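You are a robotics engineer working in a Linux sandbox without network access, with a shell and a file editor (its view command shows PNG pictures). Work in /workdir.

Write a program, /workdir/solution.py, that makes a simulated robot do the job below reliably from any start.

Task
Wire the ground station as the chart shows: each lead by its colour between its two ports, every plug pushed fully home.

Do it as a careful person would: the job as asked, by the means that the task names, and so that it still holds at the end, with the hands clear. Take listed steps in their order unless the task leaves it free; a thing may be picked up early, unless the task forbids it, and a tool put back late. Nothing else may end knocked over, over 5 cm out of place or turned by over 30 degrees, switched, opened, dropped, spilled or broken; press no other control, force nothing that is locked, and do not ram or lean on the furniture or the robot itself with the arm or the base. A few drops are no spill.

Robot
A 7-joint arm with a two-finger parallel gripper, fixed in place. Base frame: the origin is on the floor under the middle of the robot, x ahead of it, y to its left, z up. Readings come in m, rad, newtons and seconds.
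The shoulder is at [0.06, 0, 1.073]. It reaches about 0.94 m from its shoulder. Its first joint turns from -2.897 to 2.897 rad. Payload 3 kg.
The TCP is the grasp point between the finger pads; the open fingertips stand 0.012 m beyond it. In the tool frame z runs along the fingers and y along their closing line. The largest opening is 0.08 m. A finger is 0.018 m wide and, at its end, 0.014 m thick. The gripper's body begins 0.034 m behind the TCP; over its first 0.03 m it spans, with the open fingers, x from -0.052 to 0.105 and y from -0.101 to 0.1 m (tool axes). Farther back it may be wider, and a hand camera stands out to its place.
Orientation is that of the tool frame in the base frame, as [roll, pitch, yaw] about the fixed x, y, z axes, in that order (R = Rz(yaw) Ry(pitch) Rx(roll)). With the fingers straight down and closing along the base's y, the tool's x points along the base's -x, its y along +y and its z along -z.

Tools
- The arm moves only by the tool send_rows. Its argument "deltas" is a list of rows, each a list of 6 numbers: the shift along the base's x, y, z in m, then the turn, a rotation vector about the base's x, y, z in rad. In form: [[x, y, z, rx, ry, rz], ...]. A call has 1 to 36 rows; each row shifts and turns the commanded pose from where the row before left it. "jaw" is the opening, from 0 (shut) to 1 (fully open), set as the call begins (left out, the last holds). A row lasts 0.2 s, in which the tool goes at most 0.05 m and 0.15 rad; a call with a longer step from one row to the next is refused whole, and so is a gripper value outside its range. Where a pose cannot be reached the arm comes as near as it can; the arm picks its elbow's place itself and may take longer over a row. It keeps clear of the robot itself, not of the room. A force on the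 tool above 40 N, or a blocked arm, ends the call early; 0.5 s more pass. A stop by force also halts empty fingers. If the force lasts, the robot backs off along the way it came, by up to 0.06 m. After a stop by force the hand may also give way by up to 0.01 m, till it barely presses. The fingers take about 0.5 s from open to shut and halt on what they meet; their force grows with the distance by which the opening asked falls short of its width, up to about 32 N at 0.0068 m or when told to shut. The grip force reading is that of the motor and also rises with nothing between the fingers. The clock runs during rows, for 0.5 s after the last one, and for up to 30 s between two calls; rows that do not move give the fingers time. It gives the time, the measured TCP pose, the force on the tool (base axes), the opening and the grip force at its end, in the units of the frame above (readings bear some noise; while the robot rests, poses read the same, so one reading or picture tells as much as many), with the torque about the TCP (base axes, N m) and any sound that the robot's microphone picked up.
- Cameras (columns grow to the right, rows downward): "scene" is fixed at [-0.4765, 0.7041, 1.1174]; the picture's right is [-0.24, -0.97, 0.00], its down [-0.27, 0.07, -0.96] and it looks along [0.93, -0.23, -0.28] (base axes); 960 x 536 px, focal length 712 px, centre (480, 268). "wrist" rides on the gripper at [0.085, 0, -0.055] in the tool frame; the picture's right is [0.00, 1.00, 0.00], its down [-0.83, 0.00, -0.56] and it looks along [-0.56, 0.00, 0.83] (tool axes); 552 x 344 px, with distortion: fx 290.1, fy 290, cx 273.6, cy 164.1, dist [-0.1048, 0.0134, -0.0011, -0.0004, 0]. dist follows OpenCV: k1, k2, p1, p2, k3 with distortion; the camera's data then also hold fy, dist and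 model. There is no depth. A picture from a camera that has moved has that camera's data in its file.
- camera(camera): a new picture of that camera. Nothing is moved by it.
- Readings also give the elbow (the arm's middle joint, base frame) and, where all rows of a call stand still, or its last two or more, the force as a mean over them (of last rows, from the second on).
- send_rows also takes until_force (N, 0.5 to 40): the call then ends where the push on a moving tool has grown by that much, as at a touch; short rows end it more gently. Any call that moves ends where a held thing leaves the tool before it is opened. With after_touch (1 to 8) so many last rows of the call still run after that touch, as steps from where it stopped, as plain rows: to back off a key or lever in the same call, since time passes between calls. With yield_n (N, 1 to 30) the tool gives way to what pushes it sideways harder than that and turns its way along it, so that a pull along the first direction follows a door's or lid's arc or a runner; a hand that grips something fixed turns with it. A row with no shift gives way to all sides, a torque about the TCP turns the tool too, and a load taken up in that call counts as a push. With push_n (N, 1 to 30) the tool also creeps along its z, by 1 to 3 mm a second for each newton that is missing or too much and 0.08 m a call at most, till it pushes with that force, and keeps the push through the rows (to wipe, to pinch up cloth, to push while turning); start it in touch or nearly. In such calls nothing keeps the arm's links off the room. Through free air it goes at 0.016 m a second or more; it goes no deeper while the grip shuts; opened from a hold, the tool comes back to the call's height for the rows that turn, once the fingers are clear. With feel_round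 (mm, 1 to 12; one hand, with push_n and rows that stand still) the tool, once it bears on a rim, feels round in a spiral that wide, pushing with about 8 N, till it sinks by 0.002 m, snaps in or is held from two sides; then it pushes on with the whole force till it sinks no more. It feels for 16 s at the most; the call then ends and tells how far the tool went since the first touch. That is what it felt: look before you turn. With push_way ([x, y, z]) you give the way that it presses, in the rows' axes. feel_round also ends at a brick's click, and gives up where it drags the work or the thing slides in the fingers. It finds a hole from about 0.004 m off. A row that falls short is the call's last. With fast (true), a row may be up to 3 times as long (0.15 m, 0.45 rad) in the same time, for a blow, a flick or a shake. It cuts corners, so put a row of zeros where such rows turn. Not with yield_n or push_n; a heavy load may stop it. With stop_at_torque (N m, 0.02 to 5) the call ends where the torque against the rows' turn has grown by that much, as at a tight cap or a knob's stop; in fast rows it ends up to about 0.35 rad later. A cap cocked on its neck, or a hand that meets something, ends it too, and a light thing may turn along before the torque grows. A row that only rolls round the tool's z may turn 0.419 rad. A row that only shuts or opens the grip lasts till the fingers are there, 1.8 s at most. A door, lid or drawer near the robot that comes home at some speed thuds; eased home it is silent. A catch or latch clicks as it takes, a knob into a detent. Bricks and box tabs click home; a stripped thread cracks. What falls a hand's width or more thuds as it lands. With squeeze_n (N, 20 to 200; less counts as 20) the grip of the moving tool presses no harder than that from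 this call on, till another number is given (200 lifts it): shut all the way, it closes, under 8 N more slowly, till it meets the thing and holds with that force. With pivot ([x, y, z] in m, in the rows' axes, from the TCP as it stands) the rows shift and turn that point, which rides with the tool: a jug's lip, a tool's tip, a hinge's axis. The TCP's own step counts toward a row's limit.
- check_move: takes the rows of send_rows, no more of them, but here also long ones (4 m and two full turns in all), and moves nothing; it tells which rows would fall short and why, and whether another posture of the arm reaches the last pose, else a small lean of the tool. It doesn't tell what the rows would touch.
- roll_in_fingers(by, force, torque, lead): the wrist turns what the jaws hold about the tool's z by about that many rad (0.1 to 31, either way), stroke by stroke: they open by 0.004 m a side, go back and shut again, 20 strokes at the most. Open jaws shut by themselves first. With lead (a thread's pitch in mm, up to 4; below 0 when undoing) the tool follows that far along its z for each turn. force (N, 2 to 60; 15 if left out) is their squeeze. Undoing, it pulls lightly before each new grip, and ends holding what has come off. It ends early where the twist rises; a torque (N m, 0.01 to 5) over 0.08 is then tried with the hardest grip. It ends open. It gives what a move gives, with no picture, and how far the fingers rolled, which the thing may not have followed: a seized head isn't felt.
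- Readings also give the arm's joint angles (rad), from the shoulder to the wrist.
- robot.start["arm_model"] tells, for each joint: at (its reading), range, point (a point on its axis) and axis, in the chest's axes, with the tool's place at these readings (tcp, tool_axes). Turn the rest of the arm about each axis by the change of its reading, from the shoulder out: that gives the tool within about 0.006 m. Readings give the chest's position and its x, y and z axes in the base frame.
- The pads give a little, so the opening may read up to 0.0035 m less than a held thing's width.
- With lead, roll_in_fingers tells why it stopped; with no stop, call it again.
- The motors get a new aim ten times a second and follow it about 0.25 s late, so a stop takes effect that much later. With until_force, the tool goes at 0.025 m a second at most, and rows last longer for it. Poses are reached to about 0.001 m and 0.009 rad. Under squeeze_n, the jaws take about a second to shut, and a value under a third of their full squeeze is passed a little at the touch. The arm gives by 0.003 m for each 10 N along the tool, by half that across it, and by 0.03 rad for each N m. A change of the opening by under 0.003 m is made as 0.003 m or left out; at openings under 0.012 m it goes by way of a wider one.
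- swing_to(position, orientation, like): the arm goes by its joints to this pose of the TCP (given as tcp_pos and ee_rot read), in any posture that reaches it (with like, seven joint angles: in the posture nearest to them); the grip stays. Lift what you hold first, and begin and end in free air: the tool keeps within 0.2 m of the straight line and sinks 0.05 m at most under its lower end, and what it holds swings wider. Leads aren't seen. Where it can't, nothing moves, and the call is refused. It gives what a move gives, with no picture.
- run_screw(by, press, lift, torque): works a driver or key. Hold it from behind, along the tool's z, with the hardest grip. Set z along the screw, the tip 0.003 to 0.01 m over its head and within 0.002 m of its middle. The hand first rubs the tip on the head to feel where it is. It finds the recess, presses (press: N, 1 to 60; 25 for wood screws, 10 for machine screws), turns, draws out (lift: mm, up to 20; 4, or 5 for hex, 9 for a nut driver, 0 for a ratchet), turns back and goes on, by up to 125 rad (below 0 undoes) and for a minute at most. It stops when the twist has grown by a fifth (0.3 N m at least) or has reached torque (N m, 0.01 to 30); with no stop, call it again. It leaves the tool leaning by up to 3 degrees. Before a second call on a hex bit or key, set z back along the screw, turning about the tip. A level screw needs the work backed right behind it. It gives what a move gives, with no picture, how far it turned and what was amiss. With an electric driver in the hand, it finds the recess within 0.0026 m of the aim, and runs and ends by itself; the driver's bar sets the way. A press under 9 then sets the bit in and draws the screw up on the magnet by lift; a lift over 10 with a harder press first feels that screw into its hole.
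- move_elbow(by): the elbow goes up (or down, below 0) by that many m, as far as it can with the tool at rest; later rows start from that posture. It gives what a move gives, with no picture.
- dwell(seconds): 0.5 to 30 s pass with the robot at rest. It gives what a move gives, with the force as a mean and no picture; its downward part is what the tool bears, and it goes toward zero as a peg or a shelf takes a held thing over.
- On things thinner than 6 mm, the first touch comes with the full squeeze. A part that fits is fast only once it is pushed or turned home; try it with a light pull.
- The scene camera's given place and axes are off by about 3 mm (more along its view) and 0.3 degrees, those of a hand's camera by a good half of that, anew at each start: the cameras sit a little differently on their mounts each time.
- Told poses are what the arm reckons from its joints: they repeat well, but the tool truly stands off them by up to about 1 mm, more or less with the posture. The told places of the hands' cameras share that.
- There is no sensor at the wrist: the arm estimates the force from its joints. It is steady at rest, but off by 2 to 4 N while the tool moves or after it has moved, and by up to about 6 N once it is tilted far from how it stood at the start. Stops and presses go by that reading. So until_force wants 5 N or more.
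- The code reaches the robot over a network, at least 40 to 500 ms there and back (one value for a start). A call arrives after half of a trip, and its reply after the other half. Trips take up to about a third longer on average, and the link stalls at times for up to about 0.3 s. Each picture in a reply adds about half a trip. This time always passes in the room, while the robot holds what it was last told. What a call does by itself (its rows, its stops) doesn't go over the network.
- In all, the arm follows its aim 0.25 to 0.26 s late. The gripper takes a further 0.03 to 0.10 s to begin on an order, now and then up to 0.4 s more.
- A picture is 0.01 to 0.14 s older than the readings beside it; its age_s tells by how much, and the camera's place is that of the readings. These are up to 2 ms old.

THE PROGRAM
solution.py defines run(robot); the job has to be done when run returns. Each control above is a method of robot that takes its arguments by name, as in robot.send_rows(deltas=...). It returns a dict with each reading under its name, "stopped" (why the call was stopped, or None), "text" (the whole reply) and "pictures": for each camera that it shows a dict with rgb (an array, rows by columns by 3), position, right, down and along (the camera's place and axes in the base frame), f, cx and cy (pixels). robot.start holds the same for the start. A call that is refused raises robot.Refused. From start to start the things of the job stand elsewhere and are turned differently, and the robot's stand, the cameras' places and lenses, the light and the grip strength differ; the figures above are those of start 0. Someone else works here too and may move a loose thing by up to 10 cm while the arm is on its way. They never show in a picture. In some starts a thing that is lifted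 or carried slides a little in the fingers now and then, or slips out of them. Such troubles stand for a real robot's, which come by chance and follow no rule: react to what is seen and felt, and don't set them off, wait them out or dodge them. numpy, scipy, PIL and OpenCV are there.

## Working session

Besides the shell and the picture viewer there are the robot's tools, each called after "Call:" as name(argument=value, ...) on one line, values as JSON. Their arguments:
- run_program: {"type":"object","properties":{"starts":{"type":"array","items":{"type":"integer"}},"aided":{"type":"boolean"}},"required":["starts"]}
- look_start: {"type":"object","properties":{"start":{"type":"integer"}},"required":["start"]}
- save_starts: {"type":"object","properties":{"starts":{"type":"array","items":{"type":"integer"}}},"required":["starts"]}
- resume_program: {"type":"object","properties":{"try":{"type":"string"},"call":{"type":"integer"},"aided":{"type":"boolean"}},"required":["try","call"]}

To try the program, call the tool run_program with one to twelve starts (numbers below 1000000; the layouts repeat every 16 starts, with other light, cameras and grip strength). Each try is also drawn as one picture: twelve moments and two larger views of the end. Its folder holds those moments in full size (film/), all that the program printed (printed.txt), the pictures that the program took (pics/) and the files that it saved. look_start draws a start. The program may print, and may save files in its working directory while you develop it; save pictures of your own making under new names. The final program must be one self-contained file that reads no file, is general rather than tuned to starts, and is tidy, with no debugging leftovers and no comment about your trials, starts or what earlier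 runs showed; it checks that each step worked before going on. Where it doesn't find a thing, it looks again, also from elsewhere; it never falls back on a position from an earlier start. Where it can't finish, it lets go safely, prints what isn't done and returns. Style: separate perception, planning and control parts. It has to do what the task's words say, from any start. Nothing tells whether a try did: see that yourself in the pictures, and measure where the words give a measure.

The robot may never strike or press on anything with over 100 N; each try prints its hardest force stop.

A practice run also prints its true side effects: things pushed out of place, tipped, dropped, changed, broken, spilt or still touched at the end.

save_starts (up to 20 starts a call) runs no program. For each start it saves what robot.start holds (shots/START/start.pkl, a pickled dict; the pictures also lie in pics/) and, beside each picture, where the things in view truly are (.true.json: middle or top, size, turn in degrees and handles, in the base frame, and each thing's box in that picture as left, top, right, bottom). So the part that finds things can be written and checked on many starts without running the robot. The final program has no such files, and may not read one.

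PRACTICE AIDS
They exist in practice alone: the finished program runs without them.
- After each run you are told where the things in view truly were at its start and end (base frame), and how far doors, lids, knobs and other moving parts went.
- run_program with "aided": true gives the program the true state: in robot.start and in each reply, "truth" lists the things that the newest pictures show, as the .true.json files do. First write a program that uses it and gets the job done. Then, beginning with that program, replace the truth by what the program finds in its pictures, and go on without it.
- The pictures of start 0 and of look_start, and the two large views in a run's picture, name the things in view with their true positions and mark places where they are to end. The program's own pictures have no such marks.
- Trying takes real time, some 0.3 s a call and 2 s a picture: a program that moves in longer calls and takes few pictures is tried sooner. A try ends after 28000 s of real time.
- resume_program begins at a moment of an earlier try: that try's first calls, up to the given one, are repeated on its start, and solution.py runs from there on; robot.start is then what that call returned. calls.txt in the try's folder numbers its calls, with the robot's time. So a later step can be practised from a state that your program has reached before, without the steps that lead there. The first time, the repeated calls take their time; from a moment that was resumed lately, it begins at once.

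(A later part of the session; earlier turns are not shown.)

```bash
cd /workdir; ls; ls runs | tail; cat build.sh; wc -l src/*.py dev/*.py; cat src/a_base.py src/b_station.py
```

```text
build.sh
dev
pics
runs
shots
solution.py
src
start0
002_start1
003_start0
004_start0
005_start0
006_start0
006_start5
#!/bin/bash
cd /workdir
if [ "$1" = final ]; then cat src/*.py | grep -v '#DBG' > solution.py; else cat src/*.py dev/debug.py > solution.py; echo "$2" >> solution.py; fi
python3 -c "import ast;ast.parse(open('solution.py').read())"
  183 src/a_base.py
  178 src/b_station.py
   67 src/c_chart.py
  277 src/d_leads.py
  144 src/e_plan.py
   80 src/f_arm.py
  181 src/g_job.py
   25 dev/collect.py
   36 dev/debug.py
   23 dev/geo.py
   22 dev/lib.py
   24 dev/load.py
   17 dev/mont.py
   35 dev/t1.py
   45 dev/t2.py
   23 dev/t3.py
   28 dev/t4.py
   21 dev/t5.py
 1409 total
"""Wires the ground station: reads the chart, then plugs in each lead, plug by plug.

The file has four parts: geometry, perception, planning and control.
Lengths are in metres and angles in radians, in the robot's base frame unless said otherwise.
"""
import itertools
from dataclasses import astuple, dataclass, replace

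import cv2
import numpy as np
from scipy.optimize import least_squares
from scipy.spatial.transform import Rotation

# ======================================================================================
# Geometry: the measures of the things, frames and cameras
# ======================================================================================

UP = np.array([0.0, 0.0, 1.0])
COLOURS = ("red", "green", "blue", "yellow", "white")


@dataclass(frozen=True)
class DeviceType:
    name: str
    shade: int      # channel in case_masks: blue, red or dark
    middle: float   # usual place along the row, from the first port
    width: float
    depth: float
    ports: tuple    # (label, offset to the right of the middle, length of the pin that it takes)


POWER_PIN, VIDEO_PIN = 0.009, 0.013
DEVICE_TYPES = (
    DeviceType("receiver", 0, 0.024, 0.108, 0.072, (("POWER", -0.024, POWER_PIN), ("OUT", 0.024, VIDEO_PIN))),
    DeviceType("hub", 1, 0.182, 0.148, 0.082,
               (("9 V", -0.046, POWER_PIN), ("5 V", 0.0, POWER_PIN), ("12 V", 0.046, POWER_PIN))),
    DeviceType("recorder", 2, 0.358, 0.148, 0.076,
               (("POWER", -0.046, POWER_PIN), ("IN", 0.0, VIDEO_PIN), ("OUT", 0.046, VIDEO_PIN))),
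    DeviceType("monitor", 2, 0.528, 0.136, 0.058, (("POWER", -0.024, POWER_PIN), ("IN", 0.024, VIDEO_PIN))),
)
ROW_LENGTH = 0.552      # first port to last port
CASE_HEIGHT = 0.066
PORT_HEIGHT = 0.036
USUAL_BENCH_Z = 0.74    # first guess only; the bench's height is measured

BODY_LENGTH, BODY_WIDTH = 0.028, 0.013      # a plug's grip
RELIEF_LENGTH = 0.011                       # the cone between grip and cord
CORD_RADIUS = 0.002


def unit(v):
    return v / np.linalg.norm(v)


def heading(yaw):
    return np.array([np.cos(yaw), np.sin(yaw), 0.0])


def wrap(angle):
    return (angle + np.pi) % (2 * np.pi) - np.pi


def turn(vector):
    return Rotation.from_rotvec(vector).as_matrix()


TOOL_TO_LEVEL = np.diag([-1.0, 1.0, -1.0])


@dataclass(frozen=True)
class Pose:
    """The TCP with the fingers down, tipped by tilt toward yaw and rolled about that heading.

    The camera trails behind. The yaw is not wrapped, so it also says which way round the wrist has gone.
    """
    position: np.ndarray
    yaw: float
    tilt: float
    roll: float = 0.0

    @classmethod
    def of(cls, reading, near_yaw):
        level = Rotation.from_euler("xyz", reading["ee_rot"]).as_matrix() @ TOOL_TO_LEVEL
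        yaw, roll, pitch = Rotation.from_matrix(level).as_euler("ZXY")
        return cls(np.array(reading["tcp_pos"]), near_yaw + wrap(yaw - near_yaw), -pitch, roll)

    @property
    def axes(self):
        """The hand's forward, left and up; up runs from the fingertips to the wrist."""
        return Rotation.from_euler("ZXY", [self.yaw, self.roll, -self.tilt]).as_matrix()

    def shifted(self, by):
        return replace(self, position=self.position + by)

    def toward(self, other, share):
        return Pose(*(a + share * (b - a) for a, b in zip(astuple(self), astuple(other))))


@dataclass(frozen=True)
class Stand:
    """An upright frame on the bench: right along a face, out from it toward the robot, and up."""
    origin: np.ndarray
    yaw: float      # the heading into the face

    @property
    def ahead(self):
        return heading(self.yaw)

    @property
    def right(self):
        return np.cross(self.ahead, UP)

    @property
    def axes(self):
        return np.column_stack([self.right, -self.ahead, UP])

    def at(self, right, out, up):
        return self.origin + np.stack(np.broadcast_arrays(right, out, up), -1) @ self.axes.T

    def local(self, points):
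        return (points - self.origin) @ self.axes


@dataclass
class View:
    """A picture with its camera. The axes' columns are right, down and along."""
    rgb: np.ndarray
    position: np.ndarray
    axes: np.ndarray
    focal: np.ndarray
    centre: np.ndarray
    dist: np.ndarray
    hand: tuple = None      # (pose, opening) for the wrist camera

    @classmethod
    def of(cls, picture, hand=None):
        axes = np.column_stack([picture["right"], picture["down"], picture["along"]])
        return cls(np.ascontiguousarray(picture["rgb"]), np.array(picture["position"], float), axes,
                   np.array([picture["f"], picture.get("fy", picture["f"])]),
                   np.array([picture["cx"], picture["cy"]]), np.array(picture.get("dist", [0.0] * 5), float), hand)

    def corrected(self, mount):
        """The view with the camera shifted and turned on its mount by six numbers in its own axes."""
        return replace(self, position=self.position + self.axes @ mount[:3], axes=self.axes @ turn(mount[3:]))

    def project(self, points):
        """Pixels of the points; those behind the camera or far outside its field land far off the picture."""
        p = (np.asarray(points) - self.position) @ self.axes
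        depth = np.maximum(p[..., 2], 1e-4)
        x, y = p[..., 0] / depth, p[..., 1] / depth
        k1, k2, p1, p2, k3 = self.dist
        r2 = x * x + y * y
        gain = 1 + r2 * (k1 + r2 * (k2 + r2 * k3))
        bent = np.stack([x * gain + 2 * p1 * x * y + p2 * (r2 + 2 * x * x),
                         y * gain + p1 * (r2 + 2 * y * y) + 2 * p2 * x * y], -1)
        return np.clip(bent * self.focal + self.centre, -5000, 5000)

    def rays(self, pixels):
        flat = ((np.asarray(pixels, float) - self.centre) / self.focal).reshape(-1, 1, 2)
        xy = cv2.undistortPoints(flat, np.eye(3), self.dist).reshape(-1, 2)
        return (np.column_stack([xy, np.ones(len(xy))]) @ self.axes.T).reshape(np.shape(pixels)[:-1] + (3,))

    def on_level(self, pixels, z):
        rays = self.rays(pixels)
        return self.position + rays * ((z - self.position[2]) / rays[..., 2:])

    def shows(self, point, margin):
        u, v = self.project(point)
        return margin < u < self.rgb.shape[1] - margin and margin < v < self.rgb.shape[0] - margin

    def sample(self, image, points, mode=cv2.INTER_LINEAR):
        """The image's values at a grid of points; zero outside the picture."""
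        uv = self.project(points).astype(np.float32)
        return cv2.remap(image, uv[..., 0], uv[..., 1], mode)


def box_corners(low, high):
    return np.array(list(itertools.product(*zip(low, high))))


def paint_hull(mask, view, points):
    cv2.fillConvexPoly(mask, cv2.convexHull(np.rint(view.project(points)).astype(np.int32)), 1)


# ======================================================================================
# Perception: the station
# ======================================================================================

@dataclass(frozen=True)
class Port:
    name: str
    centre: np.ndarray
    yaw: float
    pin: float


@dataclass
class Station:
    """The four devices, each as the frame at the foot of its face's middle."""
    stands: list

    @classmethod
    def in_row(cls, row):
        return cls([Stand(row.at(kind.middle, 0, 0), row.yaw) for kind in DEVICE_TYPES])

    @property
    def bench_z(self):
        return self.stands[0].origin[2]

    @property
    def ports(self):
        return [Port(f"{kind.name} {label}", stand.at(offset, 0, PORT_HEIGHT), stand.yaw, pin)
                for kind, stand in zip(DEVICE_TYPES, self.stands) for label, offset, pin in kind.ports]

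    @property
    def row(self):
        first, last = self.ports[0].centre, self.ports[-1].centre
        ahead = np.cross(UP, last - first)
        return Stand(first - PORT_HEIGHT * UP, np.arctan2(ahead[1], ahead[0]))


def case_masks(rgb):
    """Where the picture is blue, red and dark grey, with the lettering closed over."""
    smooth = cv2.medianBlur(rgb, 5).astype(np.float32) + 4
    r, g, b = np.moveaxis(smooth, 2, 0)
    masks = ((b > 1.5 * r) & (b > 1.15 * g), (r > 1.9 * g) & (g < 1.3 * b),
             (smooth.max(2) < 1.35 * smooth.min(2)) & (g < 130))
    return np.dstack([cv2.morphologyEx(m.astype(np.uint8), cv2.MORPH_CLOSE, np.ones((9, 9))) for m in masks])


def row_template():
    """Footprint samples (right, ahead, shade, weight) about the hub's middle: cases count, their rims count against."""
    samples = []
    for kind in DEVICE_TYPES:
        for right, ahead in itertools.product(np.arange(-0.08, 0.081, 0.008), np.arange(-0.012, 0.1, 0.008)):
            if abs(right) < kind.width / 2 + 0.012 and ahead < kind.depth + 0.012:
                inside = abs(right) < kind.width / 2 and 0 < ahead < kind.depth
                samples.append((kind.middle - DEVICE_TYPES[1].middle + right, ahead - 0.04, kind.shade,
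                                1.0 if inside else -0.7))
    return np.array(samples)


def find_row(view):
    """The row of devices, to a centimetre or two, from any picture that shows it; None if it isn't there."""
    cell = 0.004
    ticks = np.arange(-1.2, 1.2, cell)
    x, y = np.meshgrid(ticks, ticks)
    masks = case_masks(view.rgb)
    footprint = np.minimum.reduce([view.sample(masks, np.dstack([x, y, np.full_like(x, USUAL_BENCH_Z + h)]),
                                               cv2.INTER_NEAREST) for h in (0.004, 0.035, 0.064)])
    footprint = cv2.GaussianBlur(footprint.astype(np.float32), (0, 0), 1.5)
    right, ahead, shade, weight = row_template().T
    shift_x, shift_y = (s.reshape(-1, 1) for s in np.meshgrid(np.arange(-8, 9), np.arange(-8, 9)))
    red = cv2.blur(footprint[..., 1], (19, 19))
    best_score, best = 0.25, None
    for _ in range(3):
        j, i = np.unravel_index(red.argmax(), red.shape)
        red[max(j - 30, 0):j + 30, max(i - 30, 0):i + 30] = 0
        for yaw in np.radians(np.arange(-180, 180, 2)):
            cols = i + shift_x + np.rint((right * np.sin(yaw) + ahead * np.cos(yaw)) / cell).astype(int)
            rows = j + shift_y + np.rint((ahead * np.sin(yaw) - right * np.cos(yaw)) / cell).astype(int)
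            found = footprint[rows.clip(0, len(ticks) - 1), cols.clip(0, len(ticks) - 1), shade.astype(int)]
            scores = found @ weight / (weight > 0).sum()
            k = scores.argmax()
            if scores[k] > best_score:
                hub = np.array([ticks[i] + shift_x[k, 0] * cell, ticks[j] + shift_y[k, 0] * cell, USUAL_BENCH_Z])
                best_score, best = scores[k], Stand(Stand(hub, yaw).at(-DEVICE_TYPES[1].middle, 0.04, 0), yaw)
    return best


def ring_response(view, stand, right, reach, step):
    """How like a port's rings the face looks, within reach of a place on it; rows run downward."""
    half = int(0.009 / step)
    ticks = np.arange(-half, half + 1) * step
    radius = np.hypot(*np.meshgrid(ticks, ticks))
    rings = np.exp(-((radius - 0.00725) / 0.0009) ** 2) + 0.4 * np.exp(-((radius - 0.003) / 0.0009) ** 2)
    span = half + int(reach / step)
    across, down = np.meshgrid(np.arange(-span, span + 1) * step, np.arange(-span, span + 1) * step)
    patch = view.sample(view.rgb[..., 1].astype(np.float32), stand.at(right + across, 0, PORT_HEIGHT - down),
                        cv2.INTER_CUBIC)
    return cv2.matchTemplate(patch, rings.astype(np.float32), cv2.TM_CCOEFF_NORMED)


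def response_peak(response, step):
    """The best match as (score, shift to the right, shift upward)."""
    _, score, _, (col, row) = cv2.minMaxLoc(response)
    middle = (len(response) - 1) / 2
    return score, (col - middle) * step, (middle - row) * step


def place_devices(view, row):
    """Each device by its pattern of rings in a picture of the whole row; None if one isn't found."""
    stands, step = [], 0.0005
    for kind, stand in zip(DEVICE_TYPES, Station.in_row(row).stands):
        response = np.mean([ring_response(view, stand, offset, 0.022, step) for _, offset, _ in kind.ports], 0)
        score, right, up = response_peak(response, step)
        if score < 0.4:
            return None
        middle = view.on_level(view.project(stand.at(right, 0, PORT_HEIGHT + up)), row.origin[2] + PORT_HEIGHT)
        stands.append(Stand(middle - PORT_HEIGHT * UP, row.yaw))
    yaw = Station(stands).row.yaw
    return Station([Stand(stand.origin, yaw) for stand in stands])


def sight_rings(view, station, reach):
    """The pixel of every port's rings that the view shows whole, by the port's number."""
    sightings, step = {}, 0.0001
    hidden = cv2.dilate(finger_mask(view), np.ones((3, 3)))
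    for number, port in enumerate(station.ports):
        face = Stand(port.centre - PORT_HEIGHT * UP, port.yaw)
        corners = face.at(np.array([-0.008, 0.008, 0.008, -0.008]), 0, PORT_HEIGHT + np.array([-0.008, -0.008, 0.008, 0.008]))
        to_port = port.centre - view.position
        if (unit(to_port) @ face.ahead < 0.5 or np.linalg.norm(to_port) > 0.5
                or not all(view.shows(c, 4) for c in corners) or view.sample(hidden, corners[None]).any()):
            continue
        score, right, up = response_peak(ring_response(view, face, 0, reach, step), step)
        if score > 0.6 and max(abs(right), abs(up)) < reach - 2 * step:
            sightings[number] = view.project(face.at(right, 0, PORT_HEIGHT + up))
    return sightings


def adjust(views, station, mount, reach):
    """Fits the devices, the bench's height and the wrist camera's mount to the rings seen in raw views.

    Returns the station, the mount and how often each port was seen.
    """
    sightings = [sight_rings(view.corrected(mount), station, reach) for view in views]

    def unpack(v):
        stands = [Stand(np.array([x, y, v[6]]), yaw) for x, y, yaw in v[7:19].reshape(4, 3)]
        return Station(stands), v[:6], v[19:].reshape(-1, 3)

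    def residuals(v):
        fitted, fitted_mount, arm_errors = unpack(v)
        centres = np.array([port.centre for port in fitted.ports])
        parts = [fitted_mount[:3] / 0.002, fitted_mount[3:] / 0.004, arm_errors.ravel() / 0.0003,
                 wrap(v[9:19:3] - fitted.row.yaw) / 0.03]
        for view, seen, error in zip(views, sightings, arm_errors):
            if seen:
                pixels = view.corrected(fitted_mount).project(centres[list(seen)] - error)
                parts.append((pixels - np.array(list(seen.values()))).ravel() / 0.2)
        return np.concatenate(parts)

    first = np.concatenate([mount, [station.bench_z]] + [[*s.origin[:2], s.yaw] for s in station.stands]
                           + [np.zeros(3 * len(views))])
    fit = least_squares(residuals, first, loss="soft_l1", f_scale=2.0, x_scale=0.001, max_nfev=30)
    fitted, fitted_mount, _ = unpack(fit.x)
    return fitted, fitted_mount, [sum(n in seen for seen in sightings) for n in range(len(station.ports))]


def finger_mask(view):
    """Where the fingers stand in a wrist picture."""
    mask = np.zeros(view.rgb.shape[:2], np.uint8)
    pose, opening = view.hand
    sections = ((-0.0100, 0.0, 0.0150), (0.008, 0.0, 0.0165), (0.009, 0.007, 0.018), (0.040, 0.018, 0.042))
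    for side, pair in itertools.product((-1, 1), zip(sections, sections[1:])):
        corners = np.array([(forward, side * (opening / 2 + left), up)
                            for up, inner, outer in pair for left in (inner, outer) for forward in (-0.0098, 0.0098)])
        paint_hull(mask, view, pose.position + corners @ pose.axes.T)
    return mask
```

```bash
cd /workdir; cat src/c_chart.py src/d_leads.py
```

```text
# ======================================================================================
# Perception: colours and the chart
# ======================================================================================

def log_colour(rgb):
    """Redness, yellowness and brightness on a log scale, where light and colour cast only add an offset."""
    r, g, b = np.moveaxis(np.log(rgb.astype(np.float32) + 6), -1, 0)
    return np.stack([r - g, g - b, (r + g + b) / 3], -1)


def ramp(value, low, high):
    return np.clip((value - low) / (high - low), 0, 1)


def largest_blob(mask, thickness):
    mask = cv2.morphologyEx(mask.astype(np.uint8), cv2.MORPH_CLOSE, np.ones((9, 9)))
    _, labels, stats, _ = cv2.connectedComponentsWithStats(
        cv2.morphologyEx(mask, cv2.MORPH_OPEN, np.ones((thickness, thickness))))
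    return labels == 1 + stats[1:, cv2.CC_STAT_AREA].argmax() if len(stats) > 1 else None


def read_chart(view, station):
    """The colour drawn at each port, left to right; None if the picture doesn't give a sound wiring.

    The chart draws the devices as panels in the row's order, with a line running down from each port.
    """
    right, rise = np.meshgrid(np.arange(-0.08, 0.60, 0.001), np.arange(0.28, 0.06, -0.001))
    card = log_colour(view.sample(view.rgb, station.row.at(right, -0.14 - 0.42 * rise, 0.09 + 0.9 * rise),
                                  cv2.INTER_CUBIC))
    blue_panel = largest_blob(card[..., 0] + card[..., 1] < -0.45, 15)
    red_panel = largest_blob(card[..., 0] > 0.45, 15)
    if blue_panel is None or red_panel is None:
        return None
    first, width = np.flatnonzero(blue_panel.any(0))[0], red_panel.any(0).sum()
    foot = int(np.median([np.flatnonzero(column)[-1] for column in red_panel.T if column.any()]))
    for slope, drop in itertools.product((0, 0.01, -0.01, 0.02, -0.02, 0.035, -0.035), (12, 9, 15)):
        columns = np.arange(first, min(first + int(4.3 * width), card.shape[1]))
        rows = foot + drop + np.rint(slope * (columns - first - 1.5 * width)).astype(int)
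        line = np.mean([card[(rows + k).clip(0, len(card) - 1), columns] for k in range(-3, 4)], 0)
        wiring = colours_along(line - np.median(line, 0))
        if wiring and all(len({port.pin for port, c in zip(station.ports, wiring) if c == colour}) == 1
                          for colour in COLOURS):
            return wiring
    return None


def colours_along(line):
    """The ten lines that a scan across the card meets, two of each colour; None if there aren't just those."""
    redness, yellowness, brightness = cv2.GaussianBlur(line[None], (0, 0), 1.2)[0].T
    outline = np.maximum(np.roll(brightness, 5), np.roll(brightness, -5))
    signals = {"red": redness / 0.9, "green": np.minimum(-redness / 0.6, yellowness / 0.3),
               "blue": np.minimum(-redness, -yellowness) / 0.4, "yellow": (yellowness - abs(redness)) / 0.6,
               "white": np.minimum(brightness / 0.12, (brightness - outline) / 0.15)}
    taken, found = np.zeros(len(line), bool), []
    for colour, signal in signals.items():
        strengths = []
        for _ in range(3):
            k = np.where(taken, -1, signal).argmax()
            strengths.append(signal[k])
            if len(strengths) < 3:
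                found.append((k, colour))
                taken[max(k - 10, 0):k + 11] = True
        if strengths[1] < 0.3 or strengths[2] > 0.6 * strengths[1]:
            return None
    return [colour for _, colour in sorted(found)]


# ======================================================================================
# Perception: the leads
# ======================================================================================

@dataclass(frozen=True)
class Plug:
    """A plug by the middle of its grip; yaw and pitch give the way that its pin points."""
    colour: str
    centre: np.ndarray
    yaw: float
    pitch: float = 0.0
    roll: float = 0.0
    match: float = 0.0      # how well its outline covers what the pictures show, up to 1

    @property
    def axes(self):
        return Rotation.from_euler("ZYX", [self.yaw, -self.pitch, self.roll]).as_matrix()

    def along(self, distance):
        return self.centre + distance * self.axes[:, 0]

    @classmethod
    def seated(cls, colour, port):
        return cls(colour, port.centre - heading(port.yaw) * BODY_LENGTH / 2, port.yaw)


def plug_parts():
    """Grip, cone and the cord's first bit, each as the corners of a convex piece in the plug's axes."""
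    half, flat, back = BODY_WIDTH / 2, BODY_WIDTH / 2 - 0.0015, -BODY_LENGTH / 2
    section = [(a * p, b * q) for a in (-1, 1) for b in (-1, 1) for p, q in ((half, flat), (flat, half))]
    angles = np.arange(12) * np.pi / 6

    def ring(x, radius):
        return [(x, radius * np.cos(a), radius * np.sin(a)) for a in angles]

    tail = back - RELIEF_LENGTH
    return [np.array([(x, y, z) for x in (back, -back) for y, z in section]),
            np.array(ring(back, 0.0044) + ring(tail, 0.003)),
            np.array(ring(tail, CORD_RADIUS) + ring(tail - 0.008, CORD_RADIUS))]


PLUG_PARTS = plug_parts()


class Sight:
    """A wrist view sorted by colour: a share per lead colour, the bare wood, and what hides the bench."""

    def __init__(self, view, station):
        self.view = view
        self.fingers = finger_mask(view)
        cases = [np.zeros_like(self.fingers) for _ in DEVICE_TYPES]
        for mask, kind, stand in zip(cases, DEVICE_TYPES, station.stands):
            corners = box_corners((-kind.width / 2, -kind.depth, 0), (kind.width / 2, 0, CASE_HEIGHT))
            paint_hull(mask, view, stand.at(*corners.T))
        receiver, hub, every_case = (cv2.dilate(m, np.ones((3, 3))) > 0 for m in (*cases[:2], np.max(cases, 0)))
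        self.cases = every_case
        self.hidden = every_case | (self.fingers > 0)
        self.lookalikes = {"blue": receiver, "red": hub, "white": every_case}
        colour = log_colour(cv2.GaussianBlur(view.rgb.astype(np.float32), (0, 0), 0.6))
        woody = (abs(colour[..., 0] - 0.26) < 0.2) & (abs(colour[..., 1] - 0.42) < 0.2) & ~self.hidden
        wood = np.median(colour[woody], 0) if woody.sum() > 500 else np.array([0.25, 0.38, 4.8], np.float32)
        redness, yellowness, brightness = np.moveaxis(colour - wood, 2, 0)
        self.wood = (abs(redness) < 0.16) & (abs(yellowness - 1.3 * redness) < 0.16) & ~self.hidden
        weight = self.wood.astype(np.float32)
        light = cv2.blur(weight * brightness, (41, 41)) / (cv2.blur(weight, (41, 41)) + 0.02)
        coolness = -(redness + yellowness) / 2
        blue = ramp(coolness, 0.38, 0.56) * ramp(-yellowness, 0.3, 0.45)
        green = ramp(-redness, 0.2, 0.5) * ramp(yellowness - 0.5 * redness, 0.0, 0.2)
        tinted = cv2.dilate(np.maximum(blue, green), np.ones((3, 3)))
        self.shares = {
            "red": ramp(redness - 0.4 * yellowness, 0.25, 0.6), "green": green, "blue": blue,
            "yellow": ramp(yellowness - 1.5 * redness, 0.2, 0.5) * ramp(yellowness, 0.1, 0.25) * (1 - tinted),
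            "white": ramp(coolness, 0.07, 0.19) * ramp(brightness - light, -0.15, 0.1) * (1 - tinted)}

    def others(self, colour):
        return np.max([share for c, share in self.shares.items() if c != colour], 0)

    def telling(self, colour):
        """Where the picture tells whether the colour's lead is there: not behind fingers, leads or its like."""
        covered = (cv2.dilate(self.others(colour) * ~self.cases, np.ones((3, 3))) > 0.5) & (self.shares[colour] < 0.8)
        return ~(covered | (self.fingers > 0) | self.lookalikes.get(colour, False))


def outline_distance(view, centre, axes, pixels):
    """Signed distance in pixels from a plug's outline, negative inside."""
    distances = []
    for part in PLUG_PARTS:
        corners = view.project(centre + part @ axes.T)
        hull = corners[cv2.convexHull(corners.astype(np.float32), returnPoints=False).ravel()]
        edges = np.roll(hull, -1, 0) - hull
        normals = np.column_stack([edges[:, 1], -edges[:, 0]]) / (np.linalg.norm(edges, axis=1)[:, None] + 1e-9)
        distances.append((pixels @ normals.T - (hull * normals).sum(1)).max(1))
    return np.min(distances, 0)


def fit_outline(sights, colour, place, spread, margins):
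    """Fits the numbers of place(numbers) -> (centre, axes), each near zero by its spread, to the colour seen.

    Returns the numbers and the worst overlap of outline and colour over the sights.
    """
    numbers = np.zeros(len(spread))
    known = [sight.telling(colour) for sight in sights]
    for margin in margins:
        centre, axes = place(numbers)
        patches = []
        for sight, usable in zip(sights, known):
            scale = sight.view.focal[0] / np.linalg.norm(centre - sight.view.position)
            rows, columns = np.nonzero(usable)
            pixels = np.column_stack([columns, rows]).astype(float)
            pixels = pixels[abs(pixels - sight.view.project(centre)).max(1) < 0.055 * scale]
            pixels = pixels[outline_distance(sight.view, centre, axes, pixels) < margin * scale + 1.5]
            seen = sight.shares[colour][pixels[:, 1].astype(int), pixels[:, 0].astype(int)]
            patches.append((sight.view, pixels, seen, max(1.5, 0.6 * margin * scale)))

        def covers(v):
            return [np.clip(0.5 - outline_distance(view, *place(v), pixels) / soft, 0, 1)
                    for view, pixels, _, soft in patches]

        def residuals(u):
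            return np.concatenate([cover - patch[2] for cover, patch in zip(covers(u * spread), patches)] + [u])

        numbers = spread * least_squares(lambda u: residuals(u - 1), numbers / spread + 1, diff_step=0.01,
                                         max_nfev=12, ftol=1e-3).x - spread
    overlaps = [np.minimum(cover, seen).sum() / np.maximum(cover, seen).sum() if cover.sum() > 40 else 0.0
                for cover, (_, _, seen, _) in zip(covers(numbers), patches)]
    return numbers, min(overlaps)


def fit_plug(sights, plug, loose=False):
    """The plug's pose refined on the sights; loose lets it lie on other things or at a slant."""
    spread = np.array([0.01, 0.01, 0.003, 0.5, 0.1, 0.15] if loose else [0.01, 0.01, 0.0003, 0.5, 0.02, 0.03])

    def moved(v):
        return Plug(plug.colour, plug.centre + v[:3], plug.yaw + v[3], plug.pitch + v[4], plug.roll + v[5])

    numbers, match = fit_outline(sights, plug.colour, lambda v: (moved(v).centre, moved(v).axes), spread,
                                 (0.006, 0.002))
    return replace(moved(numbers), match=match)


def plug_kernels(cell):
    """Filters that answer to a plug seen from above, one for each of 24 headings in the map's plane."""
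    ticks = np.arange(-14, 15) * cell
    right, out = np.meshgrid(ticks, ticks)
    kernels = {}
    for angle in np.arange(24) * np.pi / 12:
        x, y = -right * np.sin(angle) - out * np.cos(angle), abs(right * np.cos(angle) - out * np.sin(angle))
        body, cone = (abs(x) < 0.013) & (y < 0.0062), (x < -0.015) & (x > -0.025) & (y < 0.003)
        beside = (abs(x) < 0.024) & (y > 0.0095) & (y < 0.0135)
        front = (x > 0.017) & (x < 0.025) & (y < 0.004)
        kernels[angle] = (0.85 * body / body.sum() + 0.15 * cone / cone.sum()
                          - 0.4 * beside / beside.sum() - 0.25 * front / front.sum()).astype(np.float32)
    return kernels


class BenchMap:
    """The bench before the row, seen from above and pieced together from several sights."""
    CELL, LEFT = 0.002, -0.30

    def __init__(self, sights, station):
        self.sights, self.row = sights, station.row
        right, out = np.meshgrid(np.arange(self.LEFT, 0.80, self.CELL), np.arange(0, 0.44, self.CELL))
        low, high = self.row.at(right, out, 0.003), self.row.at(right, out, 0.011)
        nearest = np.full(right.shape, np.inf)
        self.shares = {colour: np.zeros(right.shape, np.float32) for colour in COLOURS}
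        self.solids = {colour: np.zeros(right.shape, np.float32) for colour in COLOURS}
        self.wood = np.zeros(right.shape, bool)
        for sight in sights:
            view = sight.view
            distance = np.linalg.norm(low - view.position, axis=2)
            use = (view.sample((~sight.hidden).astype(np.float32), low) > 0.99) & (distance < nearest)
            nearest[use] = distance[use]
            self.wood[use] = view.sample(sight.wood.astype(np.float32), low)[use] > 0.5
            for colour, share in sight.shares.items():
                below = view.sample(share, low)
                self.shares[colour][use] = below[use]
                self.solids[colour][use] = np.minimum(below, view.sample(share, high))[use]
        wood = cv2.morphologyEx(self.wood.astype(np.uint8), cv2.MORPH_OPEN, np.ones((5, 5)))
        self.top = cv2.morphologyEx(wood, cv2.MORPH_CLOSE, np.ones((25, 25))).astype(np.float32)
        near_top = cv2.dilate(self.top, np.ones((5, 5)))
        self.shares["white"] *= near_top
        self.solids["white"] *= near_top

    def value(self, image, points):
        """The map image at the places under the points; zero off the map."""
        local = self.row.local(np.asarray(points))
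        cells = ((local[..., :2] - (self.LEFT, 0)) / self.CELL).reshape(1, -1, 2).astype(np.float32)
        return cv2.remap(image, cells[..., 0], cells[..., 1], cv2.INTER_LINEAR).reshape(local.shape[:-1])

    def others(self, colour):
        return np.max([share for c, share in self.shares.items() if c != colour], 0)

    def sights_of(self, point):
        """The sights that show the point's surroundings, the nearest first."""
        showing = [s for s in self.sights if s.view.shows(point, 12)
                   and not s.view.sample(s.fingers, point[None, None], cv2.INTER_NEAREST).any()]
        return sorted(showing, key=lambda s: np.linalg.norm(s.view.position - point))

    def clutter_round(self, plug):
        """A function that tells for points how much of any lead lies there, the plug itself left out."""
        sight = (self.sights_of(plug.centre) or self.sights)[0]
        own = np.zeros_like(sight.fingers)
        for part in PLUG_PARTS:
            paint_hull(own, sight.view, plug.centre + part @ plug.axes.T)
        paint_hull(own, sight.view, [plug.along(0), plug.along(BODY_LENGTH / 2 + VIDEO_PIN)])
        own = cv2.dilate(own, np.ones((5, 5))) > 0
        others = np.max([s * ~own if c in (plug.colour, "white") else s for c, s in sight.shares.items()], 0)
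        others = (ramp(others, 0.35, 0.7) * ~sight.hidden).astype(np.float32)
        return lambda points: sight.view.sample(others, points[None])[0]

    def find_plugs(self, colour, count):
        """Up to count loose plugs of the colour, the clearest first."""
        evidence = np.maximum(self.solids[colour], 0.35 * self.others(colour))
        kernels = plug_kernels(self.CELL)
        answers = np.array([cv2.filter2D(evidence, -1, k, borderType=cv2.BORDER_CONSTANT) for k in kernels.values()])
        best, plugs = answers.max(0), []
        for _ in range(count + 2 if count else 0):
            j, i = np.unravel_index(best.argmax(), best.shape)
            if best[j, i] < 0.4:
                break
            centre = self.row.at(self.LEFT + i * self.CELL, j * self.CELL, BODY_WIDTH / 2)
            yaw = self.row.yaw + list(kernels)[answers[:, j, i].argmax()]
            cv2.circle(best, (int(i), int(j)), 6, 0, -1)
            sights = self.sights_of(centre)[:2]
            if sights and all(np.linalg.norm(centre - p.along(-0.005)) > 0.02 or p.match < 0.6 for p in plugs):
                plugs.append(max((fit_plug(sights, Plug(colour, centre, yaw + flip), len(sights) > 1)
                                  for flip in (0, np.pi)), key=lambda p: p.match))
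        kept = []
        for plug in sorted(plugs, key=lambda p: -p.match):
            if plug.match > 0.5 and all(np.linalg.norm(plug.centre - p.centre) > 0.011 for p in kept):
                kept.append(plug)
        return kept[:count]

    def trace_cord(self, plug, length):
        """Points 5 mm apart along the plug's cord, as far as it can be followed."""
        evidence = np.maximum(self.shares[plug.colour], 0.45 * self.others(plug.colour))
        point, yaw, points = plug.along(-BODY_LENGTH / 2 - RELIEF_LENGTH), plug.yaw + np.pi, []
        bends = np.radians(np.arange(-40, 41, 4))
        while len(points) * 0.005 < length:
            ways = np.column_stack([np.cos(yaw + bends), np.sin(yaw + bends), 0 * bends])
            ahead = point + ways[:, None] * np.arange(0.004, 0.017, 0.002)[None, :, None]
            scores = self.value(evidence, ahead).mean(1) - 0.25 * bends ** 2
            if scores.max() < 0.25:
                break
            point, yaw = point + 0.005 * ways[scores.argmax()], yaw + bends[scores.argmax()]
            points.append(np.append(point[:2], self.row.origin[2] + CORD_RADIUS))
        return np.array(points).reshape(-1, 3)


@dataclass(frozen=True)
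class Hold:
    """How a plug sits in the fingers: its middle from the TCP in the hand's axes, and its pitch in them."""
    colour: str
    offset: np.ndarray
    pitch: float
    match: float = 0.0

    @classmethod
    def taken(cls, plug, pose):
        """The hold that comes of shutting the fingers at the pose: they centre the plug and turn it square."""
        forward, _, up = plug.axes[:, 0] @ pose.axes
        return cls(plug.colour, (plug.centre - pose.position) @ pose.axes * (1, 0, 1), np.arctan2(up, forward))

    def placed(self, pose):
        return pose.position + pose.axes @ self.offset, pose.axes @ turn([0, -self.pitch, 0])


def fit_hold(sight, hold):
    """The hold as the wrist camera sees it."""
    def moved(v):
        return Hold(hold.colour, hold.offset + v[:3], hold.pitch + v[3])

    numbers, match = fit_outline([sight], hold.colour, lambda v: moved(v).placed(sight.view.hand[0]),
                                 np.array([0.0007, 0.0002, 0.0007, 0.03]), (0.006, 0.003, 0.0015))
    return replace(moved(numbers), match=match)
```

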